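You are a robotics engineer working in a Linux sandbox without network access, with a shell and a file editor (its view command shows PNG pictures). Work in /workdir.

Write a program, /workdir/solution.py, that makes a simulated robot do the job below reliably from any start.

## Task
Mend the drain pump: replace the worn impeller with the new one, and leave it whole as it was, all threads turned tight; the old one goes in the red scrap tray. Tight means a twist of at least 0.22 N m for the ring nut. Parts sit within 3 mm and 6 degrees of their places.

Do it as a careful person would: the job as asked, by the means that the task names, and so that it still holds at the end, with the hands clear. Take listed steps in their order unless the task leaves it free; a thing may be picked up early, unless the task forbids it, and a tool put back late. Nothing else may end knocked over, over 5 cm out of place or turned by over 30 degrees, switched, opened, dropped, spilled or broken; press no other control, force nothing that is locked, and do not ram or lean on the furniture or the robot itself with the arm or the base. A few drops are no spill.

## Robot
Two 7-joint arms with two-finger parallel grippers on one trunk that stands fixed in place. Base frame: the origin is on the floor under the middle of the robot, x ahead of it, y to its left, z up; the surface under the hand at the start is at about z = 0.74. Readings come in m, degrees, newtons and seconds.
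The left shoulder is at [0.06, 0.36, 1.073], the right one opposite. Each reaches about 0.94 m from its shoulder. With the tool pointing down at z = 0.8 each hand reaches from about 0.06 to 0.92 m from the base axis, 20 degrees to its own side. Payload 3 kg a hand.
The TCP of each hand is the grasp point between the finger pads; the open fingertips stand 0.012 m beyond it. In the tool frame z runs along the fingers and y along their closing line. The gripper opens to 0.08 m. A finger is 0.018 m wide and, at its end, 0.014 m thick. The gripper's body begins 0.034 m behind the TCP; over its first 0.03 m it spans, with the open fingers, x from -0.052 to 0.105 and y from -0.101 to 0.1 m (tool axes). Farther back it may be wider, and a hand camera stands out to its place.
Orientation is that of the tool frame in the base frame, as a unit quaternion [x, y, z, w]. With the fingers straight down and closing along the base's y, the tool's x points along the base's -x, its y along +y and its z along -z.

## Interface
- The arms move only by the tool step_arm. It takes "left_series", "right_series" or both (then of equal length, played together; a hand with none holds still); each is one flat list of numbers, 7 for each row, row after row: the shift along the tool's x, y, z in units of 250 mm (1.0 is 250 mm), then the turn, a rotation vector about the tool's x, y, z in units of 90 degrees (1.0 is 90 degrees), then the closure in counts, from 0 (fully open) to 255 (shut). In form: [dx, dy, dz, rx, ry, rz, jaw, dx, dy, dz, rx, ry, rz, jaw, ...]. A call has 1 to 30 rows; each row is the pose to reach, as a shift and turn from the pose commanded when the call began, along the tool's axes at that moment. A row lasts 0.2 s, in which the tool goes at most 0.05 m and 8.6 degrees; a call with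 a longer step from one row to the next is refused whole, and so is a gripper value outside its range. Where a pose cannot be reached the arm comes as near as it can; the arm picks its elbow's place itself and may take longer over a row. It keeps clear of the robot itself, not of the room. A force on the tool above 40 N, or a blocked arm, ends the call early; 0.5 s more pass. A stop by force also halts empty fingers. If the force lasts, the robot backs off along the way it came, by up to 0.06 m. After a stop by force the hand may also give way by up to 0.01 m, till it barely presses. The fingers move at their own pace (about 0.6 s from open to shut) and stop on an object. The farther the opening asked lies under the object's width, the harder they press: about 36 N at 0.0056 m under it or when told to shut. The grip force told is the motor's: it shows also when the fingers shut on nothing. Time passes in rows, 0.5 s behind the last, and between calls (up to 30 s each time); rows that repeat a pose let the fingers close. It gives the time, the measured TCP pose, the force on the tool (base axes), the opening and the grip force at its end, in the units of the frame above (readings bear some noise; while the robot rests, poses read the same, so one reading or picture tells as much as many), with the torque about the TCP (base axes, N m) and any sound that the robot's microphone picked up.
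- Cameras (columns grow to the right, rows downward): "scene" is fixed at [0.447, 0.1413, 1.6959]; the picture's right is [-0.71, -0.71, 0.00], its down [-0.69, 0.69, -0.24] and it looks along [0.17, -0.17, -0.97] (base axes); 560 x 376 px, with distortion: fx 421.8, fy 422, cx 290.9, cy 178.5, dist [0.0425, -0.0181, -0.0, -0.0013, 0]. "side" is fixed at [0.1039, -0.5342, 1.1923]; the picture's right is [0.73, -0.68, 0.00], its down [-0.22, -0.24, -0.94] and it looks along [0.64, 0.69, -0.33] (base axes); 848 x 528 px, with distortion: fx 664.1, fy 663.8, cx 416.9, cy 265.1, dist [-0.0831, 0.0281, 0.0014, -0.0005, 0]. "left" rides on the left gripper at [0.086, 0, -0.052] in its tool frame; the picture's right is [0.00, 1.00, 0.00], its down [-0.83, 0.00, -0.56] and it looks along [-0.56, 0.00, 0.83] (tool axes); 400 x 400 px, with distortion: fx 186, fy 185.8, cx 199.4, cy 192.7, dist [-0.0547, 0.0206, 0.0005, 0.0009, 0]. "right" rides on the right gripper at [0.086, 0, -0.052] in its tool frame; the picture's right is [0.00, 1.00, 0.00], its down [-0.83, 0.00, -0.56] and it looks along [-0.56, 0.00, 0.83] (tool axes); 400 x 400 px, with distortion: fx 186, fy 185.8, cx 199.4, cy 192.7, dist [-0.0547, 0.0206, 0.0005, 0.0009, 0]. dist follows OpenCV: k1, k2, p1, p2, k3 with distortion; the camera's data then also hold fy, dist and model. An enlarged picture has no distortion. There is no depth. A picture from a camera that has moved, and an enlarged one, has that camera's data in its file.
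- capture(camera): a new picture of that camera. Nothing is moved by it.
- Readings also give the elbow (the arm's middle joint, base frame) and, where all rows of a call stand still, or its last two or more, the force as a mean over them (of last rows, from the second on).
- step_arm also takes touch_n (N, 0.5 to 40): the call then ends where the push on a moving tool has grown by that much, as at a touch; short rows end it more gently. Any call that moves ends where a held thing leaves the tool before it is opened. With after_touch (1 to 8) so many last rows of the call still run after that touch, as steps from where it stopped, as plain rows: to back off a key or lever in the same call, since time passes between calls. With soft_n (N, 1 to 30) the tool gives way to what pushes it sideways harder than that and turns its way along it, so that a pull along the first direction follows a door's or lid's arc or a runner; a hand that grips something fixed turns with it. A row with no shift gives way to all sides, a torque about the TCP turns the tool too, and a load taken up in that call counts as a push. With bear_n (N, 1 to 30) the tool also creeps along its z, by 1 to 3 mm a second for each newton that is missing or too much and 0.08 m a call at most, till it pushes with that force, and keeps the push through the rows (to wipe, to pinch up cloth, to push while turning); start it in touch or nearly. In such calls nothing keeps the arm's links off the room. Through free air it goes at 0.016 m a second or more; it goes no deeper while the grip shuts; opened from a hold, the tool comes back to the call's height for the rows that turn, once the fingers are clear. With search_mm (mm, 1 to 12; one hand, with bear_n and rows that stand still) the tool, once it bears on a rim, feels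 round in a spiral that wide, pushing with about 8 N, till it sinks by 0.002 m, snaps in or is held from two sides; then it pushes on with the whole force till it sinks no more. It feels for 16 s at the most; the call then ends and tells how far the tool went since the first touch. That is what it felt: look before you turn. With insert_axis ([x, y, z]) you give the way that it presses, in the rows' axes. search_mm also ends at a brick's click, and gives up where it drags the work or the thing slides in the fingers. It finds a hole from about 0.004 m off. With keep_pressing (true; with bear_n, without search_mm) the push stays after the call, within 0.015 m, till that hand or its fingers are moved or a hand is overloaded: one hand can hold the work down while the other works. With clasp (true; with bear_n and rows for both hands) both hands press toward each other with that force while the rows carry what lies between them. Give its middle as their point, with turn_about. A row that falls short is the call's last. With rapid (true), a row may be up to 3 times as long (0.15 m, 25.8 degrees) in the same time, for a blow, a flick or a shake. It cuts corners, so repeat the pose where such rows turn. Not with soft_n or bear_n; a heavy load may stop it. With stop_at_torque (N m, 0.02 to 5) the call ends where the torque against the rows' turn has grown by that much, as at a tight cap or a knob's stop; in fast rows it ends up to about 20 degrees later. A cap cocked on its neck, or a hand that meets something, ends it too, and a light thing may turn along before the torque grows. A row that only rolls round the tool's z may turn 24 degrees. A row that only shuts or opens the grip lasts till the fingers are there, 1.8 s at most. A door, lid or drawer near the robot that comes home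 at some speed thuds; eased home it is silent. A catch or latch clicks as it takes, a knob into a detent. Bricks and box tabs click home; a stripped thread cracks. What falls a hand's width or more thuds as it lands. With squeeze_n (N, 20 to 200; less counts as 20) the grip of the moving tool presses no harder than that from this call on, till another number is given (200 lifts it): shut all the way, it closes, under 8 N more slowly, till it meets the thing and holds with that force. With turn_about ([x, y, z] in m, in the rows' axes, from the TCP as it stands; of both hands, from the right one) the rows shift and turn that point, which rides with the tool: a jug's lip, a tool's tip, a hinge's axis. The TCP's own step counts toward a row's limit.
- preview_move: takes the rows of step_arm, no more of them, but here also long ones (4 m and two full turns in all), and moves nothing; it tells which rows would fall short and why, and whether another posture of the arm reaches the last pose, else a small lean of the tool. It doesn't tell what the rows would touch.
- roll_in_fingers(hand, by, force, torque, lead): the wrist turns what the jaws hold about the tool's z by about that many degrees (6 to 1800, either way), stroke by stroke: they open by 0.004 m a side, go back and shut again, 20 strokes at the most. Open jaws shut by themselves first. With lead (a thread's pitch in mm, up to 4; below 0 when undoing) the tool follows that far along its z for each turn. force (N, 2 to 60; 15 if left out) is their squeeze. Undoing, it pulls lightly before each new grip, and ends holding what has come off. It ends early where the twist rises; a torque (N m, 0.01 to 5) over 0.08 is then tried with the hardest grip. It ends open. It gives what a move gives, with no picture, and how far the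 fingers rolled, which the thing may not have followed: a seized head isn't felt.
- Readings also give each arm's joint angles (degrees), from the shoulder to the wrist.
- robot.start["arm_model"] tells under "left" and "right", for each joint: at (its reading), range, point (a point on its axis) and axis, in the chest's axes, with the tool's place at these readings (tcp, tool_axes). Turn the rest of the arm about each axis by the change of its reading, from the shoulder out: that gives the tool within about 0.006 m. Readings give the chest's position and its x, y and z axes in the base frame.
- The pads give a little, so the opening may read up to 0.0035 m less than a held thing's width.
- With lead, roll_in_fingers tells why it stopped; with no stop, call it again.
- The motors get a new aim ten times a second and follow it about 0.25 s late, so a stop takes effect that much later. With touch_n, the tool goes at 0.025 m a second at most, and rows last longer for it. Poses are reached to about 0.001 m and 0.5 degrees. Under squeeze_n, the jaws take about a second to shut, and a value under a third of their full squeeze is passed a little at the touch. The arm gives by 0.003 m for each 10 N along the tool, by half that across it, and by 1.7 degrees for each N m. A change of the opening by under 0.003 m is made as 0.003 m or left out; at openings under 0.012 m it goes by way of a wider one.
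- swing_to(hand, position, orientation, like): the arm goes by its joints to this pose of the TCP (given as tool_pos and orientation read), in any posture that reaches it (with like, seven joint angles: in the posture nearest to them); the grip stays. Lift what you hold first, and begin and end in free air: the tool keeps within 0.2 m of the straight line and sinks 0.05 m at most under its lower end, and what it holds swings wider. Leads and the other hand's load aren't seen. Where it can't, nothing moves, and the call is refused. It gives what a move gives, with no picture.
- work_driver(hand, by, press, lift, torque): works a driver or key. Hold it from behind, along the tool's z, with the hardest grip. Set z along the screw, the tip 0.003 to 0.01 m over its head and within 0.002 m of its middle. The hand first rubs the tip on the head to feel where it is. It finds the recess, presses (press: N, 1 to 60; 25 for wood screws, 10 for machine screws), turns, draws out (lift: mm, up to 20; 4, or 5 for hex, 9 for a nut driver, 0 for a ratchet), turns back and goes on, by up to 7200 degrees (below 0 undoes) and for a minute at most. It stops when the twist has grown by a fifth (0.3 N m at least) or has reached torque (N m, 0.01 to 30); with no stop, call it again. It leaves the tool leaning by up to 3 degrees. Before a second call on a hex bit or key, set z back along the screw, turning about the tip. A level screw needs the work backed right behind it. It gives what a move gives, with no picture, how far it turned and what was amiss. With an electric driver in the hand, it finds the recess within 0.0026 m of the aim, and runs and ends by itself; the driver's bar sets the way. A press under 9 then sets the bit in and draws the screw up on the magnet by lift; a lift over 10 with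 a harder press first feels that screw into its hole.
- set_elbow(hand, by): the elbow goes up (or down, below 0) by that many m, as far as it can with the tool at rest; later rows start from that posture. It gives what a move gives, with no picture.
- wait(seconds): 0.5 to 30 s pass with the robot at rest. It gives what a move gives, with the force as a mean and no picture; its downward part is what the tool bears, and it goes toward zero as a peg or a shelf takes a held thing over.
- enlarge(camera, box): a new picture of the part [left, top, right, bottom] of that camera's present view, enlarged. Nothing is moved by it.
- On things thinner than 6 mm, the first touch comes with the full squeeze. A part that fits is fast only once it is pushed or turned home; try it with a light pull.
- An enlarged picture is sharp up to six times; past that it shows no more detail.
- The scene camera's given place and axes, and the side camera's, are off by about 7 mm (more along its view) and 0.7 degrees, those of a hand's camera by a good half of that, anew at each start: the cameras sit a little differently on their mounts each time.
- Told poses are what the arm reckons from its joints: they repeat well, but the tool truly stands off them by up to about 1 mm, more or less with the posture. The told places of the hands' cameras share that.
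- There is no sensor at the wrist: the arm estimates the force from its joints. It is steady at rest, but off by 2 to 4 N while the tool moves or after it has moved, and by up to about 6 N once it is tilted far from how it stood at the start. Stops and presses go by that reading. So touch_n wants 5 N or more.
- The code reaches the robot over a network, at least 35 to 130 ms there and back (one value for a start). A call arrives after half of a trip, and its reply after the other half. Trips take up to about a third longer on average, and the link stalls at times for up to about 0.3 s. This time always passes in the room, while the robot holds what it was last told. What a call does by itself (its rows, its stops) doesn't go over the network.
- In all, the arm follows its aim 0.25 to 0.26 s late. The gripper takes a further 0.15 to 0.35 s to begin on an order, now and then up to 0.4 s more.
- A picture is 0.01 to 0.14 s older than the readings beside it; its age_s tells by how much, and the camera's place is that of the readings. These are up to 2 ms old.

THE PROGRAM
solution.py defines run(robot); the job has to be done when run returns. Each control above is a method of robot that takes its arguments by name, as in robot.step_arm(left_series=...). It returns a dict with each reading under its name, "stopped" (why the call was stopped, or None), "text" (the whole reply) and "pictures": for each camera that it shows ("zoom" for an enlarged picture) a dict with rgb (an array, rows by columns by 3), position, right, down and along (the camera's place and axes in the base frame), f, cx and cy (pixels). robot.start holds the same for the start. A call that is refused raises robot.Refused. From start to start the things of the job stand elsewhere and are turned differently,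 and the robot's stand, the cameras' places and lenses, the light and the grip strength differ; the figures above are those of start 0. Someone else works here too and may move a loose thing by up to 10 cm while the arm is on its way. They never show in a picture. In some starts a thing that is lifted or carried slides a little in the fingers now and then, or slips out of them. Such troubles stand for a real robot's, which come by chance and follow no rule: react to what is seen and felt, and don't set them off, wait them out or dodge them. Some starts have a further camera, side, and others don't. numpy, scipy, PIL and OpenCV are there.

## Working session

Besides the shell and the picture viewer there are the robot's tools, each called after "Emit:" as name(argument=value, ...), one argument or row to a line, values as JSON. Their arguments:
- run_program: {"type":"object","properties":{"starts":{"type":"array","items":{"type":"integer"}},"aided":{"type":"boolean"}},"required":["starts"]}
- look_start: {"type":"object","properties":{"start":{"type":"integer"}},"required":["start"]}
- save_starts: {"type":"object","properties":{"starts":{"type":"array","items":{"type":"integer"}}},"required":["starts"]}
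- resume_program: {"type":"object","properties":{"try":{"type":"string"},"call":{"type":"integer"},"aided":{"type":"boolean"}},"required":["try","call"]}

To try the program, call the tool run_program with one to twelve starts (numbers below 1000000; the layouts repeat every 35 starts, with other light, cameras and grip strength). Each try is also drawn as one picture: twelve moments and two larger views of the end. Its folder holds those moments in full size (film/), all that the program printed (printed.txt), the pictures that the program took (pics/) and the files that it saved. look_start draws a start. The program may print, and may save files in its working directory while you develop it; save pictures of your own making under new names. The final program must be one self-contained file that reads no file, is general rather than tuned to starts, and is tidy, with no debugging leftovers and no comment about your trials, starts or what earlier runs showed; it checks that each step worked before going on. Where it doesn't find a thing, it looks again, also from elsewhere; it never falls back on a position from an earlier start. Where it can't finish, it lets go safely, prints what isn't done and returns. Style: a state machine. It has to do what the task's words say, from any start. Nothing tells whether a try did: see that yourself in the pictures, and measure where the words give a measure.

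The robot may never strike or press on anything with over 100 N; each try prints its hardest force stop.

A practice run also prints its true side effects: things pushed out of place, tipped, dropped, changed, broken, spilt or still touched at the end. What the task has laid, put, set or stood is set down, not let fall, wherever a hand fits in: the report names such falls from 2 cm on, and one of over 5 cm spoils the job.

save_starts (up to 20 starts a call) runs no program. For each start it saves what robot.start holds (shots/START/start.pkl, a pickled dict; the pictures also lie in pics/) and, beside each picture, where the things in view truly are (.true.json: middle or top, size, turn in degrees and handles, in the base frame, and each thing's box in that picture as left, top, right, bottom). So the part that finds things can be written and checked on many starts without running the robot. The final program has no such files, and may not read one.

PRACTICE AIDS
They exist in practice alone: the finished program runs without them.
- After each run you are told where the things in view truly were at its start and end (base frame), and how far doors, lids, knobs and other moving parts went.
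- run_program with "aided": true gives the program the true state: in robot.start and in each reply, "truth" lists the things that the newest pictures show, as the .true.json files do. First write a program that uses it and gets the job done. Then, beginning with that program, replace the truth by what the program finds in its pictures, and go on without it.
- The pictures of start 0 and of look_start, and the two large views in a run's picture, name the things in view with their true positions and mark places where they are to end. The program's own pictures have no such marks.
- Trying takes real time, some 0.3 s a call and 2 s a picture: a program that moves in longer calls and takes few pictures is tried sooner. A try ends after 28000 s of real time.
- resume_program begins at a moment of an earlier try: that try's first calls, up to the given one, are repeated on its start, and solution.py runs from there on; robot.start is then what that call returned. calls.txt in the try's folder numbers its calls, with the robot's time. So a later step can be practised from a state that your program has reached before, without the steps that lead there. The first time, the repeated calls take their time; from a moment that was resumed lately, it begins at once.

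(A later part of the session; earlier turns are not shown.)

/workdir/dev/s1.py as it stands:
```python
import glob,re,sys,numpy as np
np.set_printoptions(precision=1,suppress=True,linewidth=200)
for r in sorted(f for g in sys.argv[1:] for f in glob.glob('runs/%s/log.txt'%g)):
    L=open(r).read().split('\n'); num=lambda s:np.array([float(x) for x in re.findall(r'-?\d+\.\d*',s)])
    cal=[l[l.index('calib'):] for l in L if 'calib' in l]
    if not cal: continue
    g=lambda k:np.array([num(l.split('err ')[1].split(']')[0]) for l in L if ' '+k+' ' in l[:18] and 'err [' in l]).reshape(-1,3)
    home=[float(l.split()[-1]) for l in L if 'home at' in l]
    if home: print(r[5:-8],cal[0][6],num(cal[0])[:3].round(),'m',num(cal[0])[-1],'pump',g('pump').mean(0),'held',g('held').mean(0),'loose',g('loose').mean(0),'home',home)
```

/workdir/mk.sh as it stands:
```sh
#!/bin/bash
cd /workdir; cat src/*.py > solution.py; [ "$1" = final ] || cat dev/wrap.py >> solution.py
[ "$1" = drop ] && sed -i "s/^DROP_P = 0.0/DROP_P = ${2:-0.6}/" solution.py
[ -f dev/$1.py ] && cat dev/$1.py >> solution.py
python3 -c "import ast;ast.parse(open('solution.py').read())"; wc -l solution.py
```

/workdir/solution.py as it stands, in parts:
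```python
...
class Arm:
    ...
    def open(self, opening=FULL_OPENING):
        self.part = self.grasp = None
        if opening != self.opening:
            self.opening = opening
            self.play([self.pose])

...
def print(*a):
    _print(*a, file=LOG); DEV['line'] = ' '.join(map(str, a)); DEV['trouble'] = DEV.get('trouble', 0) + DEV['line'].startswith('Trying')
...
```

Emit:
run_program(
  starts=[5007,5110,5213,5316,5419,5522,5625,5728,5831,5934,6037,6140],
  aided=true,
)

```text
start 5007: the program ran to its end; ended at 528 s after 312 calls; force stops 0; side effects: none; picture: runs/034_start5007/film.png
truly, at the start (base frame, m): new impeller middle [0.731, -0.314, 0.77], turned -34.0 degrees; pump cover middle [0.755, -0.1, 0.834], turned -90.0 degrees; ring nut middle [0.755, -0.1, 0.819], turned -90.0 degrees; worn impeller middle [0.755, -0.1, 0.816], turned -90.0 degrees; pump scrap top [0.775, 0.115, 0.758], turned -90.0 degrees; red scrap tray middle [0.775, 0.115, 0.769], turned -90.0 degrees; drain pump body middle [0.755, -0.093, 0.787], turned -90.0 degrees; drain pump board middle [0.755, -0.1, 0.751], turned -90.0 degrees
truly, at the end (base frame, m): new impeller middle [0.756, -0.1, 0.816], turned -1.0 degrees; pump cover middle [0.755, -0.1, 0.834], turned -92.0 degrees; ring nut middle [0.755, -0.1, 0.819], turned -180.0 degrees; worn impeller middle [0.759, 0.118, 0.774], turned -150.0 degrees; pump scrap top [0.775, 0.115, 0.758], turned -90.0 degrees
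truly, parts that move: first clear tape length turns from 0 (shut) to 140 (open) degrees: -0 at the start, -0 to -0 on the way, -0 at the end; second clear tape length turns from 0 (shut) to 140 (open) degrees: 0 at the start, 0 to 0 on the way, 0 at the end; orange gun brake knob turns from 0 (shut) to 180 (open) degrees: 0 at the start, 0 to 0 on the way, 0 at the end; orange gun hub turns from 0 (shut) to 360 (open) degrees: -0 at the start, -0 to -0 on the way, -0 at the end; orange gun tape guide turns from 0 (shut) to 38 (open) degrees: -0.2 at the start, -0.2 to -0.2 on the way, -0.2 at the end; orange gun roller turns from 0 (shut) to 360 (open) degrees: -0 at the start, -0 to -0 on the way, -0 at the end; orange gun wiper turns from -20 (shut) to 50 (open) degrees: 0 at the start, 0 to 0 on the way, 0 at the end
163 MB cpu 31 1 troubles; The pump has its new impeller and is closed tight; the worn

start 5110: the program ran to its end; ended at 472 s after 277 calls; force stops 0; side effects: none; picture: runs/034_start5110/film.png
truly, at the start (base frame, m): new impeller middle [0.61, -0.109, 0.77], turned 31.0 degrees; pump cover middle [0.655, 0.0, 0.834], turned -90.0 degrees; ring nut middle [0.655, 0.0, 0.819], turned -90.0 degrees; worn impeller middle [0.655, 0.0, 0.816], turned -90.0 degrees; pump scrap top [0.675, 0.215, 0.758], turned -90.0 degrees; red scrap tray middle [0.675, 0.215, 0.769], turned -90.0 degrees; drain pump body middle [0.655, 0.007, 0.787], turned -90.0 degrees; drain pump board middle [0.655, 0.0, 0.751], turned -90.0 degrees; orange tape gun middle [0.916, -0.44, 0.782], turned 8.0 degrees; orange gun brake knob middle [0.89, -0.534, 0.823], turned to 0.0 degrees (shut 0.0, open 180.0)
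truly, at the end (base frame, m): new impeller middle [0.654, 0.0, 0.816], turned -1.0 degrees; pump cover middle [0.654, 0.0, 0.834], turned -92.0 degrees; ring nut middle [0.655, 0.0, 0.819], turned 166.0 degrees; worn impeller middle [0.68, 0.222, 0.774], turned -133.0 degrees; pump scrap top [0.675, 0.215, 0.758], turned -90.0 degrees
truly, parts that move: orange gun brake knob turns from 0 (shut) to 180 (open) degrees: 0 at the start, 0 to 0 on the way, 0 at the end; orange gun tape guide turns from 0 (shut) to 38 (open) degrees: -0.2 at the start, -0.2 to -0.2 on the way, -0.2 at the end; orange gun roller turns from 0 (shut) to 360 (open) degrees: -0 at the start, -0 to -0 on the way, -0 at the end; first clear tape length turns from 0 (shut) to 140 (open) degrees: -0 at the start, -0 to -0 on the way, -0 at the end
162 MB cpu 26 0 troubles; The pump has its new impeller and is closed tight; the worn

start 5213: the program ran to its end; ended at 604 s after 380 calls; force stops 0; side effects: none; picture: runs/034_start5213/film.png
truly, at the start (base frame, m): new impeller middle [0.821, -0.167, 0.77], turned 148.0 degrees; pump cover middle [0.805, -0.05, 0.834], turned -90.0 degrees; ring nut middle [0.805, -0.05, 0.819], turned -90.0 degrees; pump scrap top [0.825, 0.165, 0.758], turned -90.0 degrees; red scrap tray middle [0.825, 0.165, 0.769], turned -90.0 degrees; drain pump body middle [0.805, -0.043, 0.787], turned -90.0 degrees; drain pump board middle [0.805, -0.05, 0.751], turned -90.0 degrees
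truly, at the end (base frame, m): new impeller middle [0.805, -0.05, 0.816], turned 179.0 degrees; pump cover middle [0.805, -0.05, 0.834], turned -91.0 degrees; ring nut middle [0.805, -0.05, 0.819], turned -167.0 degrees; worn impeller middle [0.812, 0.162, 0.774], turned -75.0 degrees; pump scrap top [0.825, 0.165, 0.758], turned -90.0 degrees
truly, parts that move: orange gun tape guide turns from 0 (shut) to 38 (open) degrees: -0.2 at the start, -0.2 to -0.2 on the way, -0.2 at the end; orange gun brake knob turns from 0 (shut) to 180 (open) degrees: 0 at the start, 0 to 0 on the way, 0 at the end; orange gun hub turns from 0 (shut) to 360 (open) degrees: -0 at the start, -0 to -0 on the way, -0 at the end; orange gun roller turns from 0 (shut) to 360 (open) degrees: -0 at the start, -0 to -0 on the way, -0 at the end
164 MB cpu 35 0 troubles; The pump has its new impeller and is closed tight; the worn

start 5316: the program ran to its end; ended at 506 s after 289 calls; force stops 0; side effects: none; picture: runs/034_start5316/film.png
truly, at the start (base frame, m): new impeller middle [0.8, -0.244, 0.77], turned -114.0 degrees; pump cover middle [0.755, -0.1, 0.834], turned -90.0 degrees; ring nut middle [0.755, -0.1, 0.819], turned -90.0 degrees; worn impeller middle [0.755, -0.1, 0.816], turned -90.0 degrees; pump scrap top [0.775, 0.115, 0.758], turned -90.0 degrees; red scrap tray middle [0.775, 0.115, 0.769], turned -90.0 degrees; drain pump body middle [0.755, -0.093, 0.787], turned -90.0 degrees; drain pump board middle [0.755, -0.1, 0.751], turned -90.0 degrees; first clear tape length middle [1.016, 0.221, 0.776], turned to -0.0 degrees (shut 0.0, open 140.0); clear tape roll middle [1.003, 0.277, 0.776], turned -88.0 degrees
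truly, at the end (base frame, m): new impeller middle [0.756, -0.1, 0.816], turned -91.0 degrees; pump cover middle [0.756, -0.1, 0.834], turned -91.0 degrees; ring nut middle [0.755, -0.1, 0.819], turned -179.0 degrees; worn impeller middle [0.762, 0.119, 0.774], turned -178.0 degrees; pump scrap top [0.775, 0.115, 0.758], turned -90.0 degrees
truly, parts that move: first clear tape length turns from 0 (shut) to 140 (open) degrees: -0 at the start, -0 to -0 on the way, -0 at the end; orange gun tape guide turns from 0 (shut) to 38 (open) degrees: -0.2 at the start, -0.2 to -0.2 on the way, -0.2 at the end; orange gun brake knob turns from 0 (shut) to 180 (open) degrees: 0 at the start, 0 to 0 on the way, 0 at the end; orange gun hub turns from 0 (shut) to 360 (open) degrees: -0 at the start, -0 to -0 on the way, -0 at the end; orange gun roller turns from 0 (shut) to 360 (open) degrees: -0 at the start, -0 to -0 on the way, -0 at the end
163 MB cpu 29 0 troubles; The pump has its new impeller and is closed tight; the worn

start 5419: the program ran to its end; ended at 486 s after 279 calls; force stops 0; side effects: none; picture: runs/034_start5419/film.png
truly, at the start (base frame, m): new impeller middle [0.847, -0.092, 0.77], turned -48.0 degrees; pump cover middle [0.755, -0.1, 0.834], turned -90.0 degrees; ring nut middle [0.755, -0.1, 0.819], turned -90.0 degrees; worn impeller middle [0.755, -0.1, 0.816], turned -90.0 degrees; pump scrap top [0.775, 0.115, 0.758], turned -90.0 degrees; drain pump body middle [0.755, -0.093, 0.787], turned -90.0 degrees; drain pump board middle [0.755, -0.1, 0.751], turned -90.0 degrees; red scrap tray middle [0.775, 0.115, 0.769], turned -90.0 degrees
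truly, at the end (base frame, m): new impeller middle [0.755, -0.1, 0.816], turned -90.0 degrees; pump cover middle [0.755, -0.1, 0.834], turned -93.0 degrees; ring nut middle [0.755, -0.1, 0.819], turned -178.0 degrees; worn impeller middle [0.756, 0.116, 0.774], turned 1.0 degrees; pump scrap top [0.775, 0.115, 0.758], turned -90.0 degrees
truly, parts that move: orange gun tape guide turns from 0 (shut) to 38 (open) degrees: -0.2 at the start, -0.2 to -0.2 on the way, -0.2 at the end; orange gun brake knob turns from 0 (shut) to 180 (open) degrees: 0 at the start, 0 to 0 on the way, 0 at the end; orange gun hub turns from 0 (shut) to 360 (open) degrees: -0 at the start, -0 to -0 on the way, -0 at the end; first clear tape length turns from 0 (shut) to 140 (open) degrees: -0 at the start, -0 to -0 on the way, -0 at the end; second clear tape length turns from 0 (shut) to 140 (open) degrees: 0 at the start, 0 to 0 on the way, 0 at the end; clear tape end turns from 0 (shut) to 140 (open) degrees: 0 at the start, 0 to 0 on the way, 0 at the end
162 MB cpu 30 0 troubles; The pump has its new impeller and is closed tight; the worn

start 5522: the program ran to its end; ended at 490 s after 282 calls; force stops 0; side effects: none; picture: runs/034_start5522/film.png
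truly, at the start (base frame, m): new impeller middle [0.772, -0.02, 0.77], turned 158.0 degrees; pump cover middle [0.705, 0.05, 0.834], turned -90.0 degrees; ring nut middle [0.705, 0.05, 0.819], turned -90.0 degrees; worn impeller middle [0.705, 0.05, 0.816], turned -90.0 degrees; pump scrap top [0.725, 0.265, 0.758], turned -90.0 degrees; red scrap tray middle [0.725, 0.265, 0.769], turned -90.0 degrees; drain pump body middle [0.705, 0.057, 0.787], turned -90.0 degrees; drain pump board middle [0.705, 0.05, 0.751], turned -90.0 degrees
truly, at the end (base frame, m): new impeller middle [0.705, 0.05, 0.816], turned 179.0 degrees; pump cover middle [0.705, 0.049, 0.834], turned -90.0 degrees; ring nut middle [0.705, 0.05, 0.819], turned 167.0 degrees; worn impeller middle [0.727, 0.263, 0.774], turned -91.0 degrees; pump scrap top [0.725, 0.265, 0.758], turned -90.0 degrees
truly, parts that move: first clear tape length turns from 0 (shut) to 140 (open) degrees: -0 at the start, -0 to -0 on the way, -0 at the end; second clear tape length turns from 0 (shut) to 140 (open) degrees: 0 at the start, 0 to 0 on the way, 0 at the end
164 MB cpu 27 0 troubles; The pump has its new impeller and is closed tight; the worn

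start 5625: the program ran to its end; ended at 571 s after 329 calls; force stops 0; side effects: none; picture: runs/034_start5625/film.png
truly, at the start (base frame, m): new impeller middle [0.637, -0.215, 0.77], turned 15.0 degrees; pump cover middle [0.655, -0.05, 0.834], turned -90.0 degrees; ring nut middle [0.655, -0.05, 0.819], turned -90.0 degrees; worn impeller middle [0.655, -0.05, 0.816], turned -90.0 degrees; pump scrap top [0.675, 0.165, 0.758], turned -90.0 degrees; red scrap tray middle [0.675, 0.165, 0.769], turned -90.0 degrees; drain pump body middle [0.655, -0.043, 0.787], turned -90.0 degrees; drain pump board middle [0.655, -0.05, 0.751], turned -90.0 degrees; clear tape roll middle [0.861, 0.447, 0.776], turned -66.0 degrees; drain pump leaflet middle [0.919, -0.073, 0.873], turned -90.0 degrees
truly, at the end (base frame, m): new impeller middle [0.656, -0.05, 0.816], turned -1.0 degrees; pump cover middle [0.656, -0.05, 0.834], turned -108.0 degrees; ring nut middle [0.655, -0.05, 0.819], turned 148.0 degrees; worn impeller middle [0.676, 0.138, 0.774], turned -119.0 degrees; pump scrap top [0.675, 0.165, 0.758], turned -90.0 degrees
truly, parts that move: orange gun brake knob turns from 0 (shut) to 180 (open) degrees: 0 at the start, 0 to 0 on the way, 0 at the end; orange gun hub turns from 0 (shut) to 360 (open) degrees: -0 at the start, -0 to -0 on the way, -0 at the end; orange gun tape guide turns from 0 (shut) to 38 (open) degrees: -0.2 at the start, -0.2 to -0.2 on the way, -0.2 at the end; orange gun roller turns from 0 (shut) to 360 (open) degrees: -0 at the start, -0 to -0 on the way, -0 at the end
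164 MB cpu 28 2 troubles; The pump has its new impeller and is closed tight; the worn

start 5728: the program ran to its end; ended at 503 s after 290 calls; force stops 0; side effects: none; picture: runs/034_start5728/film.png
truly, at the start (base frame, m): new impeller middle [0.779, -0.115, 0.77], turned 121.0 degrees; pump cover middle [0.705, -0.05, 0.834], turned -90.0 degrees; ring nut middle [0.705, -0.05, 0.819], turned -90.0 degrees; worn impeller middle [0.705, -0.05, 0.816], turned -90.0 degrees; pump scrap top [0.725, 0.165, 0.758], turned -90.0 degrees; drain pump body middle [0.705, -0.043, 0.787], turned -90.0 degrees; drain pump board middle [0.705, -0.05, 0.751], turned -90.0 degrees; red scrap tray middle [0.725, 0.165, 0.769], turned -90.0 degrees
truly, at the end (base frame, m): new impeller middle [0.705, -0.05, 0.816], turned 89.0 degrees; pump cover middle [0.705, -0.05, 0.834], turned -92.0 degrees; ring nut middle [0.705, -0.05, 0.819], turned 149.0 degrees; worn impeller middle [0.712, 0.165, 0.774], turned -179.0 degrees; pump scrap top [0.725, 0.165, 0.758], turned -90.0 degrees
truly, parts that move: first clear tape length turns from 0 (shut) to 140 (open) degrees: -0 at the start, -0 to -0 on the way, -0 at the end; second clear tape length turns from 0 (shut) to 140 (open) degrees: 0 at the start, 0 to 0 on the way, 0 at the end; orange gun tape guide turns from 0 (shut) to 38 (open) degrees: -0.2 at the start, -0.2 to -0.2 on the way, -0.2 at the end
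162 MB cpu 26 0 troubles; The pump has its new impeller and is closed tight; the worn

start 5831: the program ran to its end; ended at 481 s after 275 calls; force stops 0; side effects: none; picture: runs/034_start5831/film.png
truly, at the start (base frame, m): new impeller middle [0.786, -0.059, 0.77], turned 28.0 degrees; pump cover middle [0.705, -0.05, 0.834], turned -90.0 degrees; ring nut middle [0.705, -0.05, 0.819], turned -90.0 degrees; worn impeller middle [0.705, -0.05, 0.816], turned -90.0 degrees; pump scrap top [0.725, 0.165, 0.758], turned -90.0 degrees; drain pump body middle [0.705, -0.043, 0.787], turned -90.0 degrees; red scrap tray middle [0.725, 0.165, 0.769], turned -90.0 degrees; drain pump board middle [0.705, -0.05, 0.751], turned -90.0 degrees; orange tape gun middle [0.968, -0.423, 0.782], turned 7.0 degrees; orange gun brake knob middle [0.941, -0.517, 0.823], turned to 0.0 degrees (shut 0.0, open 180.0)
truly, at the end (base frame, m): new impeller middle [0.705, -0.05, 0.816], turned -1.0 degrees; pump cover middle [0.705, -0.05, 0.834], turned -92.0 degrees; ring nut middle [0.705, -0.05, 0.819], turned -173.0 degrees; worn impeller middle [0.712, 0.167, 0.774], turned 166.0 degrees; pump scrap top [0.725, 0.165, 0.758], turned -90.0 degrees
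truly, parts that move: orange gun brake knob turns from 0 (shut) to 180 (open) degrees: 0 at the start, 0 to 0 on the way, 0 at the end; first clear tape length turns from 0 (shut) to 140 (open) degrees: -0 at the start, -0 to -0 on the way, -0 at the end; orange gun tape guide turns from 0 (shut) to 38 (open) degrees: -0.2 at the start, -0.2 to -0.2 on the way, -0.2 at the end; orange gun roller turns from 0 (shut) to 360 (open) degrees: -0 at the start, -0 to -0 on the way, -0 at the end; orange gun hub turns from 0 (shut) to 360 (open) degrees: -0 at the start, -0 to -0 on the way, -0 at the end; clear tape end turns from 0 (shut) to 140 (open) degrees: 0 at the start, 0 to 0 on the way, 0 at the end; eighth clear tape length turns from 0 (shut) to 140 (open) degrees: 0 at the start, 0 to 0 on the way, 0 at the end; seventh clear tape length turns from 0 (shut) to 140 (open) degrees: -0 at the start, -0 to -0 on the way, -0 at the end
161 MB cpu 26 0 troubles; The pump has its new impeller and is closed tight; the worn

start 5934: the program ran to its end; ended at 492 s after 292 calls; force stops 0; side effects: none; picture: runs/034_start5934/film.png
truly, at the start (base frame, m): new impeller middle [0.793, -0.124, 0.77], turned -21.0 degrees; pump cover middle [0.705, -0.1, 0.834], turned -90.0 degrees; ring nut middle [0.705, -0.1, 0.819], turned -90.0 degrees; worn impeller middle [0.705, -0.1, 0.816], turned -90.0 degrees; pump scrap top [0.725, 0.115, 0.758], turned -90.0 degrees; red scrap tray middle [0.725, 0.115, 0.769], turned -90.0 degrees; drain pump body middle [0.705, -0.093, 0.787], turned -90.0 degrees; drain pump board middle [0.705, -0.1, 0.751], turned -90.0 degrees; clear tape end middle [0.991, 0.325, 0.776], turned to 0.0 degrees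 (shut 0.0, open 140.0)
truly, at the end (base frame, m): new impeller middle [0.705, -0.1, 0.816], turned -1.0 degrees; pump cover middle [0.704, -0.1, 0.834], turned -104.0 degrees; ring nut middle [0.705, -0.1, 0.819], turned 178.0 degrees; worn impeller middle [0.726, 0.117, 0.774], turned -164.0 degrees; pump scrap top [0.725, 0.115, 0.758], turned -90.0 degrees
truly, parts that move: clear tape end turns from 0 (shut) to 140 (open) degrees: 0 at the start, 0 to 0 on the way, 0 at the end; orange gun tape guide turns from 0 (shut) to 38 (open) degrees: -0.2 at the start, -0.2 to -0.2 on the way, -0.2 at the end; orange gun brake knob turns from 0 (shut) to 180 (open) degrees: 0 at the start, 0 to 0 on the way, 0 at the end; orange gun roller turns from 0 (shut) to 360 (open) degrees: -0 at the start, -0 to -0 on the way, -0 at the end; orange gun hub turns from 0 (shut) to 360 (open) degrees: -0 at the start, -0 to -0 on the way, -0 at the end
161 MB cpu 26 0 troubles; The pump has its new impeller and is closed tight; the worn

start 6037: the program ran to its end; ended at 581 s after 340 calls; force stops 0; side effects: none; picture: runs/034_start6037/film.png
truly, at the start (base frame, m): new impeller middle [0.749, -0.258, 0.77], turned 0.0 degrees; pump cover middle [0.755, -0.05, 0.834], turned -90.0 degrees; ring nut middle [0.755, -0.05, 0.819], turned -90.0 degrees; worn impeller middle [0.755, -0.05, 0.816], turned -90.0 degrees; pump scrap top [0.775, 0.165, 0.758], turned -90.0 degrees; drain pump body middle [0.755, -0.043, 0.787], turned -90.0 degrees; drain pump board middle [0.755, -0.05, 0.751], turned -90.0 degrees; red scrap tray middle [0.775, 0.165, 0.769], turned -90.0 degrees
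truly, at the end (base frame, m): new impeller middle [0.755, -0.05, 0.816], turned -1.0 degrees; pump cover middle [0.755, -0.05, 0.834], turned -92.0 degrees; ring nut middle [0.755, -0.05, 0.819], turned 159.0 degrees; worn impeller middle [0.775, 0.163, 0.774], turned -61.0 degrees; pump scrap top [0.775, 0.165, 0.758], turned -90.0 degrees
truly, parts that move: orange gun tape guide turns from 0 (shut) to 38 (open) degrees: -0.2 at the start, -0.2 to -0.2 on the way, -0.2 at the end; orange gun brake knob turns from 0 (shut) to 180 (open) degrees: 0 at the start, 0 to 0 on the way, 0 at the end; orange gun hub turns from 0 (shut) to 360 (open) degrees: -0 at the start, -0 to -0 on the way, -0 at the end; orange gun roller turns from 0 (shut) to 360 (open) degrees: -0 at the start, -0 to -0 on the way, -0 at the end; first clear tape length turns from 0 (shut) to 140 (open) degrees: -0 at the start, -0 to -0 on the way, -0 at the end; second clear tape length turns from 0 (shut) to 140 (open) degrees: 0 at the start, 0 to 0 on the way, 0 at the end
167 MB cpu 35 1 troubles; The pump has its new impeller and is closed tight; the worn

start 6140: the program ran to its end; ended at 475 s after 272 calls; force stops 0; side effects: none; picture: runs/034_start6140/film.png
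truly, at the start (base frame, m): new impeller middle [0.782, -0.008, 0.77], turned -177.0 degrees; pump cover middle [0.705, -0.05, 0.834], turned -90.0 degrees; ring nut middle [0.705, -0.05, 0.819], turned -90.0 degrees; worn impeller middle [0.705, -0.05, 0.816], turned -90.0 degrees; pump scrap top [0.725, 0.165, 0.758], turned -90.0 degrees; red scrap tray middle [0.725, 0.165, 0.769], turned -90.0 degrees; drain pump body middle [0.705, -0.043, 0.787], turned -90.0 degrees; drain pump board middle [0.705, -0.05, 0.751], turned -90.0 degrees; orange tape gun middle [0.972, -0.472, 0.782], turned 4.0 degrees
truly, at the end (base frame, m): new impeller middle [0.705, -0.05, 0.816], turned 179.0 degrees; pump cover middle [0.705, -0.05, 0.834], turned -91.0 degrees; ring nut middle [0.705, -0.05, 0.819], turned 177.0 degrees; worn impeller middle [0.709, 0.164, 0.774], turned 165.0 degrees; pump scrap top [0.725, 0.165, 0.758], turned -90.0 degrees
truly, parts that move: orange gun tape guide turns from 0 (shut) to 38 (open) degrees: -0.2 at the start, -0.2 to -0.2 on the way, -0.2 at the end
162 MB cpu 27 0 troubles; The pump has its new impeller and is closed tight; the worn
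```

```bash
cd /workdir && for s in 5007 5625 6037 5934; do echo "# $s"; grep -B3 -A1 -E "Trying|loose.*None" runs/034_start$s/log.txt | cut -c1-165 | sed 's/stopped in row//; s/(right hand)//; s/the commanded.*//'; done; python3 dev/s1.py '034*' | awk -F'home' '{print $2}' | tr '\n' ' '; grep -h "twist felt" runs/034*/log.txt | awk '{print $5}' | sort -n | tr '\n' ' '
```

```text
# 5007
207 333.2    stop {'touch_n': 6}  4 : the force on the tool changed by as much as was asked; 
207 333.2 feel left 7.8 F [1.5, 0.5, -0.5]
208 340.3    stop {'bear_n': 10, 'search_mm': 3}  3 : it sank and bears again, or is held from two sides; 
Trying to put the ring nut back: the ring nut stops 7 mm over its seat.
212 344.8 held 26 ring nut change [-1.4  0.1  7. ] [-0.1 -3.  -0.2] err [1.1 0.2 0.1] yaw 165/-174 tilt 3.0/1 m 0.17 0.55 0.55 0.52
# 5625
118 229.3 feel left 0.4 F [-0.6, -0.1, 1.9]
120 231.9 grip right cover w 27.3 F 42 [656.5 -50.5 842.1] twist 69 tilt 0
122 235.1    stop {}  7 : the held thing left the tool; 
Trying to take off the cover: the cover has left the fingers.
127 242.2 tray [ 0.3 -1.5] 0
--
222 373.8    stop {'touch_n': 6}  4 : the force on the tool changed by as much as was asked; 
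222 373.8 feel left 6.9 F [0.4, -0.4, 2.2]
223 378.8    stop {'bear_n': 10, 'search_mm': 3}  3 : it sank and bears again, or is held from two sides; 
Trying to put the ring nut back: the ring nut stops 7 mm over its seat.
227 383.2 held 27 ring nut change [ 1.1 -0.1  5. ] [ 0.  -0.4  0. ] err [-0.7 -0.1  1. ] yaw 150/154 tilt 0.4/1 m 0.26 0.43 0.44 0.55
# 6037
186 329.1 feel left 0.3 F [1.5, 0.7, 1.6]
189 331.9 grip right new impeller w 13.3 F 23 [ 748.8 -257.1  787. ] twist 15 tilt 0
191 334.6    stop {}  4 : the held thing left the tool; 
Trying to fit the new impeller: the new impeller has left the fingers.
196 341.9 tray [ 1.6 -0.8] 0
# 5934
160 267.4 home at -0.3
164 270.7 pump 17 [703.7 -99.  819.3] new impeller rise 0.9 err [-1.4  1.   0.1] yaw 89/0 tilt 0.2/0 m 0.61 0.56 0.56 0.56
164 270.7 == fit_new -> fit_cover
168 275.0 loose 18 cover at [ 719.7 -220.8  773.2] None None 
171 280.2 tray [-2.1 -0.8] 0
 [0.1, 0.7, 0.0]  [0.1, 0.1, -0.5]  [0.0, -0.1, -0.1]  [1.7, 0.6, 0.7]  [-0.4, -0.9, -0.3]  [-0.1, -0.2, -0.4]  [-0.1, -0.2, -0.4]  [0.2, 0.3, 0.4]  [0.6, 0.4, -0.6]  [-0.3, -0.3, -0.1]  [-0.5, -0.4, -0.7]  [-0.4, -0.2, -0.2] 0.01 0.38 0.41 0.41 0.43 0.43 0.43 0.44 0.47 0.49 0.50 0.52 0.52 0.54 0.57 0.58 0.60 0.60 0.62 0.64 0.64 0.65 0.67 0.67 0.77 
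```

```bash
cd /workdir && ./mk.sh final && cmp solution.py /tmp/final_v1.py && echo same
```

```text
1610 solution.py
same
```

Emit:
run_program(
  starts=[7026,7032,7033,7028,7014,7004,7005,7008,7010,7011,7009,7022],
)

```text
start 7026: the program ran to its end; ended at 581 s after 363 calls; force stops 0; side effects: none; picture: runs/035_start7026/film.png
truly, at the start (base frame, m): new impeller middle [0.849, -0.226, 0.77], turned 158.0 degrees; pump cover middle [0.805, -0.05, 0.834], turned -90.0 degrees; ring nut middle [0.805, -0.05, 0.819], turned -90.0 degrees; worn impeller middle [0.805, -0.05, 0.816], turned -90.0 degrees; pump scrap top [0.825, 0.165, 0.758], turned -90.0 degrees; drain pump body middle [0.805, -0.043, 0.787], turned -90.0 degrees
truly, at the end (base frame, m): new impeller middle [0.805, -0.05, 0.816], turned 179.0 degrees; pump cover middle [0.806, -0.05, 0.834], turned -89.0 degrees; ring nut middle [0.805, -0.05, 0.819], turned 152.0 degrees; worn impeller middle [0.812, 0.162, 0.774], turned -74.0 degrees; pump scrap top [0.825, 0.165, 0.758], turned -90.0 degrees
truly, parts that move: orange gun tape guide turns from 0 (shut) to 38 (open) degrees: -0.2 at the start, -0.2 to -0.2 on the way, -0.2 at the end; orange gun brake knob turns from 0 (shut) to 180 (open) degrees: 0 at the start, 0 to 0 on the way, 0 at the end; orange gun hub turns from 0 (shut) to 360 (open) degrees: -0 at the start, -0 to -0 on the way, -0 at the end; orange gun roller turns from 0 (shut) to 360 (open) degrees: -0 at the start, -0 to -0 on the way, -0 at the end; first clear tape length turns from 0 (shut) to 140 (open) degrees: -0 at the start, -0 to -0 on the way, -0 at the end; second clear tape length turns from 0 (shut) to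 140 (open) degrees: 0 at the start, 0 to 0 on the way, 0 at the end; orange gun wiper turns from -20 (shut) to 50 (open) degrees: 0 at the start, 0 to 0 on the way, 0 at the end
The pump has its new impeller and is closed tight; the worn one is in the tray.

start 7032: the program ran to its end; ended at 477 s after 275 calls; force stops 0; side effects: none; picture: runs/035_start7032/film.png
truly, at the start (base frame, m): new impeller middle [0.846, -0.222, 0.77], turned -87.0 degrees; pump cover middle [0.805, -0.1, 0.834], turned -90.0 degrees; ring nut middle [0.805, -0.1, 0.819], turned -90.0 degrees; worn impeller middle [0.805, -0.1, 0.816], turned -90.0 degrees; pump scrap top [0.825, 0.115, 0.758], turned -90.0 degrees; red scrap tray middle [0.825, 0.115, 0.769], turned -90.0 degrees; drain pump body middle [0.805, -0.093, 0.787], turned -90.0 degrees; drain pump board middle [0.805, -0.1, 0.751], turned -90.0 degrees
truly, at the end (base frame, m): new impeller middle [0.806, -0.1, 0.816], turned -91.0 degrees; pump cover middle [0.805, -0.1, 0.834], turned -91.0 degrees; ring nut middle [0.805, -0.1, 0.819], turned 177.0 degrees; worn impeller middle [0.802, 0.113, 0.774], turned -166.0 degrees; pump scrap top [0.825, 0.115, 0.758], turned -90.0 degrees
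truly, parts that move: orange gun tape guide turns from 0 (shut) to 38 (open) degrees: -0.2 at the start, -0.2 to -0.2 on the way, -0.2 at the end; orange gun brake knob turns from 0 (shut) to 180 (open) degrees: 0 at the start, 0 to 0 on the way, 0 at the end; orange gun roller turns from 0 (shut) to 360 (open) degrees: -0 at the start, -0 to -0 on the way, -0 at the end; orange gun hub turns from 0 (shut) to 360 (open) degrees: -0 at the start, -0 to -0 on the way, -0 at the end; first clear tape length turns from 0 (shut) to 140 (open) degrees: -0 at the start, -0 to -0 on the way, -0 at the end
The pump has its new impeller and is closed tight; the worn one is in the tray.

start 7033: the program ran to its end; ended at 594 s after 385 calls; force stops 0; side effects: none; picture: runs/035_start7033/film.png
truly, at the start (base frame, m): new impeller middle [0.821, -0.167, 0.77], turned 148.0 degrees; pump cover middle [0.805, -0.05, 0.834], turned -90.0 degrees; ring nut middle [0.805, -0.05, 0.819], turned -90.0 degrees; worn impeller middle [0.805, -0.05, 0.816], turned -90.0 degrees; pump scrap top [0.825, 0.165, 0.758], turned -90.0 degrees; red scrap tray middle [0.825, 0.165, 0.769], turned -90.0 degrees
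truly, at the end (base frame, m): new impeller middle [0.805, -0.05, 0.816], turned 90.0 degrees; pump cover middle [0.805, -0.05, 0.834], turned -92.0 degrees; ring nut middle [0.805, -0.05, 0.819], turned 168.0 degrees; worn impeller middle [0.805, 0.164, 0.774], turned -76.0 degrees; pump scrap top [0.825, 0.165, 0.758], turned -90.0 degrees
truly, parts that move: orange gun tape guide turns from 0 (shut) to 38 (open) degrees: -0.2 at the start, -0.2 to -0.2 on the way, -0.2 at the end; orange gun brake knob turns from 0 (shut) to 180 (open) degrees: 0 at the start, 0 to 0 on the way, 0 at the end; orange gun hub turns from 0 (shut) to 360 (open) degrees: -0 at the start, -0 to -0 on the way, -0 at the end; orange gun roller turns from 0 (shut) to 360 (open) degrees: -0 at the start, -0 to -0 on the way, -0 at the end
The pump has its new impeller and is closed tight; the worn one is in the tray.

start 7028: the program ran to its end; ended at 459 s after 274 calls; force stops 0; side effects: none; picture: runs/035_start7028/film.png
truly, at the start (base frame, m): new impeller middle [0.747, -0.21, 0.77], turned -156.0 degrees; pump cover middle [0.705, -0.05, 0.834], turned -90.0 degrees; ring nut middle [0.705, -0.05, 0.819], turned -90.0 degrees; worn impeller middle [0.705, -0.05, 0.816], turned -90.0 degrees; pump scrap top [0.725, 0.165, 0.758], turned -90.0 degrees; red scrap tray middle [0.725, 0.165, 0.769], turned -90.0 degrees; drain pump body middle [0.705, -0.043, 0.787], turned -90.0 degrees; drain pump board middle [0.705, -0.05, 0.751], turned -90.0 degrees
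truly, at the end (base frame, m): new impeller middle [0.705, -0.05, 0.816], turned 179.0 degrees; pump cover middle [0.705, -0.051, 0.834], turned -89.0 degrees; ring nut middle [0.705, -0.05, 0.819], turned -180.0 degrees; worn impeller middle [0.729, 0.169, 0.774], turned -137.0 degrees; pump scrap top [0.725, 0.165, 0.758], turned -90.0 degrees
truly, parts that move: orange gun tape guide turns from 0 (shut) to 38 (open) degrees: -0.2 at the start, -0.2 to -0.2 on the way, -0.2 at the end; orange gun brake knob turns from 0 (shut) to 180 (open) degrees: 0 at the start, 0 to 0 on the way, 0 at the end; orange gun hub turns from 0 (shut) to 360 (open) degrees: -0 at the start, -0 to -0 on the way, -0 at the end; orange gun roller turns from 0 (shut) to 360 (open) degrees: -0 at the start, -0 to -0 on the way, -0 at the end
The pump has its new impeller and is closed tight; the worn one is in the tray.

start 7014: the program ran to its end; ended at 480 s after 277 calls; force stops 0; side effects: none; picture: runs/035_start7014/film.png
truly, at the start (base frame, m): new impeller middle [0.69, -0.154, 0.77], turned -21.0 degrees; pump cover middle [0.655, 0.0, 0.834], turned -90.0 degrees; ring nut middle [0.655, 0.0, 0.819], turned -90.0 degrees; worn impeller middle [0.655, 0.0, 0.816], turned -90.0 degrees; pump scrap top [0.675, 0.215, 0.758], turned -90.0 degrees; drain pump body middle [0.655, 0.007, 0.787], turned -90.0 degrees; red scrap tray middle [0.675, 0.215, 0.769], turned -90.0 degrees; drain pump board middle [0.655, 0.0, 0.751], turned -90.0 degrees
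truly, at the end (base frame, m): new impeller middle [0.655, 0.0, 0.816], turned -1.0 degrees; pump cover middle [0.655, -0.001, 0.834], turned -92.0 degrees; ring nut middle [0.655, 0.0, 0.819], turned 156.0 degrees; worn impeller middle [0.675, 0.216, 0.774], turned -136.0 degrees; pump scrap top [0.675, 0.215, 0.758], turned -90.0 degrees
truly, parts that move: orange gun tape guide turns from 0 (shut) to 38 (open) degrees: -0.2 at the start, -0.2 to -0.2 on the way, -0.2 at the end; orange gun brake knob turns from 0 (shut) to 180 (open) degrees: 0 at the start, 0 to 0 on the way, 0 at the end; orange gun hub turns from 0 (shut) to 360 (open) degrees: -0 at the start, -0 to -0 on the way, -0 at the end; orange gun roller turns from 0 (shut) to 360 (open) degrees: -0 at the start, -0 to -0 on the way, -0 at the end; first clear tape length turns from 0 (shut) to 140 (open) degrees: -0 at the start, -0 to -0 on the way, -0 at the end; second clear tape length turns from 0 (shut) to 140 (open) degrees: 0 at the start, 0 to 0 on the way, 0 at the end
The pump has its new impeller and is closed tight; the worn one is in the tray.

start 7004: the program ran to its end; ended at 504 s after 292 calls; force stops 0; side effects: none; picture: runs/035_start7004/film.png
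truly, at the start (base frame, m): new impeller middle [0.736, -0.274, 0.77], turned 16.0 degrees; pump cover middle [0.755, -0.1, 0.834], turned -90.0 degrees; ring nut middle [0.755, -0.1, 0.819], turned -90.0 degrees; worn impeller middle [0.755, -0.1, 0.816], turned -90.0 degrees; pump scrap top [0.775, 0.115, 0.758], turned -90.0 degrees; red scrap tray middle [0.775, 0.115, 0.769], turned -90.0 degrees; drain pump body middle [0.755, -0.093, 0.787], turned -90.0 degrees; drain pump board middle [0.755, -0.1, 0.751], turned -90.0 degrees
truly, at the end (base frame, m): new impeller middle [0.755, -0.1, 0.816], turned -1.0 degrees; pump cover middle [0.755, -0.1, 0.834], turned -90.0 degrees; ring nut middle [0.755, -0.1, 0.819], turned 159.0 degrees; worn impeller middle [0.763, 0.117, 0.774], turned -180.0 degrees; pump scrap top [0.775, 0.115, 0.758], turned -90.0 degrees
truly, parts that move: first clear tape length turns from 0 (shut) to 140 (open) degrees: -0 at the start, -0 to -0 on the way, -0 at the end; orange gun tape guide turns from 0 (shut) to 38 (open) degrees: -0.2 at the start, -0.2 to -0.2 on the way, -0.2 at the end; orange gun brake knob turns from 0 (shut) to 180 (open) degrees: 0 at the start, 0 to 0 on the way, 0 at the end; orange gun hub turns from 0 (shut) to 360 (open) degrees: -0 at the start, -0 to -0 on the way, -0 at the end; orange gun roller turns from 0 (shut) to 360 (open) degrees: -0 at the start, -0 to -0 on the way, -0 at the end; second clear tape length turns from 0 (shut) to 140 (open) degrees: 0 at the start, 0 to 0 on the way, 0 at the end
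The pump has its new impeller and is closed tight; the worn one is in the tray.

start 7005: the program ran to its end; ended at 502 s after 283 calls; force stops 0; side effects: none; picture: runs/035_start7005/film.png
truly, at the start (base frame, m): new impeller middle [0.75, -0.195, 0.77], turned -125.0 degrees; pump cover middle [0.705, -0.05, 0.834], turned -90.0 degrees; ring nut middle [0.705, -0.05, 0.819], turned -90.0 degrees; worn impeller middle [0.705, -0.05, 0.816], turned -90.0 degrees; pump scrap top [0.725, 0.165, 0.758], turned -90.0 degrees; drain pump body middle [0.705, -0.043, 0.787], turned -90.0 degrees; red scrap tray middle [0.725, 0.165, 0.769], turned -90.0 degrees; drain pump board middle [0.705, -0.05, 0.751], turned -90.0 degrees
truly, at the end (base frame, m): new impeller middle [0.705, -0.051, 0.816], turned -91.0 degrees; pump cover middle [0.705, -0.05, 0.834], turned -100.0 degrees; ring nut middle [0.705, -0.05, 0.819], turned 176.0 degrees; worn impeller middle [0.727, 0.167, 0.774], turned -150.0 degrees; pump scrap top [0.725, 0.165, 0.758], turned -90.0 degrees
truly, parts that move: orange gun tape guide turns from 0 (shut) to 38 (open) degrees: -0.2 at the start, -0.2 to -0.2 on the way, -0.2 at the end; orange gun brake knob turns from 0 (shut) to 180 (open) degrees: 0 at the start, 0 to 0 on the way, 0 at the end; orange gun hub turns from 0 (shut) to 360 (open) degrees: -0 at the start, -0 to -0 on the way, -0 at the end; orange gun roller turns from 0 (shut) to 360 (open) degrees: -0 at the start, -0 to -0 on the way, -0 at the end; first clear tape length turns from 0 (shut) to 140 (open) degrees: -0 at the start, -0 to -0 on the way, -0 at the end; second clear tape length turns from 0 (shut) to 140 (open) degrees: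 0 at the start, 0 to 0 on the way, 0 at the end; third clear tape length turns from 0 (shut) to 140 (open) degrees: 0 at the start, 0 to 0 on the way, 0 at the end; fourth clear tape length turns from 0 (shut) to 140 (open) degrees: -0 at the start, -0 to -0 on the way, -0 at the end
Trying to take off the cover: the cover has left the fingers.
The pump has its new impeller and is closed tight; the worn one is in the tray.

start 7008: the program ran to its end; ended at 525 s after 304 calls; force stops 0; side effects: none; picture: runs/035_start7008/film.png
truly, at the start (base frame, m): new impeller middle [0.755, -0.184, 0.77], turned -116.0 degrees; pump cover middle [0.705, -0.05, 0.834], turned -90.0 degrees; ring nut middle [0.705, -0.05, 0.819], turned -90.0 degrees; worn impeller middle [0.705, -0.05, 0.816], turned -90.0 degrees; pump scrap top [0.725, 0.165, 0.758], turned -90.0 degrees; red scrap tray middle [0.725, 0.165, 0.769], turned -90.0 degrees; drain pump body middle [0.705, -0.043, 0.787], turned -90.0 degrees; drain pump board middle [0.705, -0.05, 0.751], turned -90.0 degrees
truly, at the end (base frame, m): new impeller middle [0.705, -0.049, 0.816], turned -91.0 degrees; pump cover middle [0.705, -0.05, 0.834], turned -93.0 degrees; ring nut middle [0.705, -0.05, 0.819], turned 158.0 degrees; worn impeller middle [0.711, 0.165, 0.774], turned -180.0 degrees; pump scrap top [0.725, 0.165, 0.758], turned -90.0 degrees
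truly, parts that move: orange gun brake knob turns from 0 (shut) to 180 (open) degrees: 0 at the start, 0 to 0 on the way, 0 at the end; orange gun tape guide turns from 0 (shut) to 38 (open) degrees: -0.2 at the start, -0.2 to -0.2 on the way, -0.2 at the end; orange gun hub turns from 0 (shut) to 360 (open) degrees: -0 at the start, -0 to -0 on the way, -0 at the end; orange gun roller turns from 0 (shut) to 360 (open) degrees: -0 at the start, -0 to -0 on the way, -0 at the end
The pump has its new impeller and is closed tight; the worn one is in the tray.

start 7010: the program ran to its end; ended at 482 s after 276 calls; force stops 0; side effects: none; picture: runs/035_start7010/film.png
truly, at the start (base frame, m): new impeller middle [0.753, -0.289, 0.77], turned -17.0 degrees; pump cover middle [0.755, -0.15, 0.834], turned -90.0 degrees; ring nut middle [0.755, -0.15, 0.819], turned -90.0 degrees; worn impeller middle [0.755, -0.15, 0.816], turned -90.0 degrees; pump scrap top [0.775, 0.065, 0.758], turned -90.0 degrees; red scrap tray middle [0.775, 0.065, 0.769], turned -90.0 degrees; drain pump body middle [0.755, -0.143, 0.787], turned -90.0 degrees; drain pump board middle [0.755, -0.15, 0.751], turned -90.0 degrees
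truly, at the end (base frame, m): new impeller middle [0.755, -0.15, 0.816], turned 0.0 degrees; pump cover middle [0.755, -0.15, 0.834], turned -92.0 degrees; ring nut middle [0.755, -0.15, 0.819], turned -178.0 degrees; worn impeller middle [0.782, 0.067, 0.774], turned -153.0 degrees; pump scrap top [0.775, 0.065, 0.758], turned -90.0 degrees
truly, parts that move: orange gun brake knob turns from 0 (shut) to 180 (open) degrees: 0 at the start, 0 to 0 on the way, 0 at the end; orange gun hub turns from 0 (shut) to 360 (open) degrees: -0 at the start, -0 to -0 on the way, -0 at the end; orange gun tape guide turns from 0 (shut) to 38 (open) degrees: -0.2 at the start, -0.2 to -0.2 on the way, -0.2 at the end; first clear tape length turns from 0 (shut) to 140 (open) degrees: -0 at the start, -0 to -0 on the way, -0 at the end
The pump has its new impeller and is closed tight; the worn one is in the tray.

start 7011: the program ran to its end; ended at 471 s after 277 calls; force stops 0; side effects: none; picture: runs/035_start7011/film.png
truly, at the start (base frame, m): new impeller middle [0.799, -0.175, 0.77], turned -61.0 degrees; pump cover middle [0.755, -0.05, 0.834], turned -90.0 degrees; ring nut middle [0.755, -0.05, 0.819], turned -90.0 degrees; worn impeller middle [0.755, -0.05, 0.816], turned -90.0 degrees; pump scrap top [0.775, 0.165, 0.758], turned -90.0 degrees; red scrap tray middle [0.775, 0.165, 0.769], turned -90.0 degrees; drain pump body middle [0.755, -0.043, 0.787], turned -90.0 degrees; drain pump board middle [0.755, -0.05, 0.751], turned -90.0 degrees
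truly, at the end (base frame, m): new impeller middle [0.755, -0.05, 0.816], turned -1.0 degrees; pump cover middle [0.754, -0.05, 0.834], turned -90.0 degrees; ring nut middle [0.755, -0.05, 0.819], turned 150.0 degrees; worn impeller middle [0.778, 0.162, 0.774], turned -153.0 degrees; pump scrap top [0.775, 0.165, 0.758], turned -90.0 degrees
truly, parts that move: orange gun tape guide turns from 0 (shut) to 38 (open) degrees: -0.2 at the start, -0.2 to -0.2 on the way, -0.2 at the end; orange gun roller turns from 0 (shut) to 360 (open) degrees: -0 at the start, -0 to -0 on the way, -0 at the end; orange gun hub turns from 0 (shut) to 360 (open) degrees: -0 at the start, -0 to -0 on the way, -0 at the end; first clear tape length turns from 0 (shut) to 140 (open) degrees: -0 at the start, -0 to -0 on the way, -0 at the end; second clear tape length turns from 0 (shut) to 140 (open) degrees: 0 at the start, 0 to 0 on the way, 0 at the end; third clear tape length turns from 0 (shut) to 140 (open) degrees: 0 at the start, 0 to 0 on the way, 0 at the end
The pump has its new impeller and is closed tight; the worn one is in the tray.

start 7009: the program ran to its end; ended at 474 s after 273 calls; force stops 0; side effects: none; picture: runs/035_start7009/film.png
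truly, at the start (base frame, m): new impeller middle [0.692, -0.081, 0.77], turned -99.0 degrees; pump cover middle [0.705, 0.05, 0.834], turned -90.0 degrees; ring nut middle [0.705, 0.05, 0.819], turned -90.0 degrees; worn impeller middle [0.705, 0.05, 0.816], turned -90.0 degrees; pump scrap top [0.725, 0.265, 0.758], turned -90.0 degrees; red scrap tray middle [0.725, 0.265, 0.769], turned -90.0 degrees; drain pump body middle [0.705, 0.057, 0.787], turned -90.0 degrees; drain pump board middle [0.705, 0.05, 0.751], turned -90.0 degrees; orange tape gun middle [0.906, -0.405, 0.782], turned 0.0 degrees
truly, at the end (base frame, m): new impeller middle [0.705, 0.05, 0.816], turned -91.0 degrees; pump cover middle [0.705, 0.049, 0.834], turned -93.0 degrees; ring nut middle [0.705, 0.05, 0.819], turned 123.0 degrees; worn impeller middle [0.727, 0.265, 0.774], turned -105.0 degrees; pump scrap top [0.725, 0.265, 0.758], turned -90.0 degrees
truly, parts that move: orange gun tape guide turns from 0 (shut) to 38 (open) degrees: -0.2 at the start, -0.2 to -0.2 on the way, -0.2 at the end; first clear tape length turns from 0 (shut) to 140 (open) degrees: -0 at the start, -0 to -0 on the way, -0 at the end; orange gun roller turns from 0 (shut) to 360 (open) degrees: -0 at the start, -0 to -0 on the way, -0 at the end; orange gun brake knob turns from 0 (shut) to 180 (open) degrees: 0 at the start, 0 to 0 on the way, 0 at the end; orange gun hub turns from 0 (shut) to 360 (open) degrees: -0 at the start, -0 to -0 on the way, -0 at the end
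The pump has its new impeller and is closed tight; the worn one is in the tray.

start 7022: the program ran to its end; ended at 608 s after 359 calls; force stops 0; side effects: none; picture: runs/035_start7022/film.png
truly, at the start (base frame, m): new impeller middle [0.843, -0.041, 0.77], turned -32.0 degrees; pump cover middle [0.755, -0.05, 0.834], turned -90.0 degrees; ring nut middle [0.755, -0.05, 0.819], turned -90.0 degrees; worn impeller middle [0.755, -0.05, 0.816], turned -90.0 degrees; pump scrap top [0.775, 0.165, 0.758], turned -90.0 degrees; drain pump body middle [0.755, -0.043, 0.787], turned -90.0 degrees; red scrap tray middle [0.775, 0.165, 0.769], turned -90.0 degrees; drain pump board middle [0.755, -0.05, 0.751], turned -90.0 degrees
truly, at the end (base frame, m): new impeller middle [0.756, -0.05, 0.816], turned -1.0 degrees; pump cover middle [0.755, -0.05, 0.834], turned -92.0 degrees; ring nut middle [0.755, -0.05, 0.819], turned 160.0 degrees; worn impeller middle [0.775, 0.163, 0.774], turned -61.0 degrees; pump scrap top [0.775, 0.165, 0.758], turned -90.0 degrees
truly, parts that move: orange gun tape guide turns from 0 (shut) to 38 (open) degrees: -0.2 at the start, -0.2 to -0.2 on the way, -0.2 at the end; clear tape end turns from 0 (shut) to 140 (open) degrees: 0 at the start, 0 to 0 on the way, 0 at the end; eighth clear tape length turns from 0 (shut) to 140 (open) degrees: 0 at the start, 0 to 0 on the way, 0 at the end
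Trying to fit the new impeller: the new impeller has left the fingers.
The pump has its new impeller and is closed tight; the worn one is in the tray.
```

```bash
cd /workdir && cmp solution.py /tmp/final_v1.py && echo "identical to tested build" && wc -l solution.py && python3 -c "import ast;ast.parse(open('solution.py').read());print('parses')" && grep -nE "open\(|pickle|np\.load|imread|imwrite|truth|\.save\(" solution.py; ls runs | tail -5; ls runs/033 runs/035 2>/dev/null | head -40
```

```text
identical to tested build
1610 solution.py
parses
694:    def open(self, opening=FULL_OPENING):
1285:        arm.open(np.clip(arm.width + 0.024, arm.opening, FULL_OPENING))
1394:        self.arm.open()
1448:            self.arm.open(part.opening)
1503:        arm.open(part.opening)
1548:        self.arm.open()
1572:            arm.open()
1592:        arm.open()
035_start7022
035_start7026
035_start7028
035_start7032
035_start7033
```

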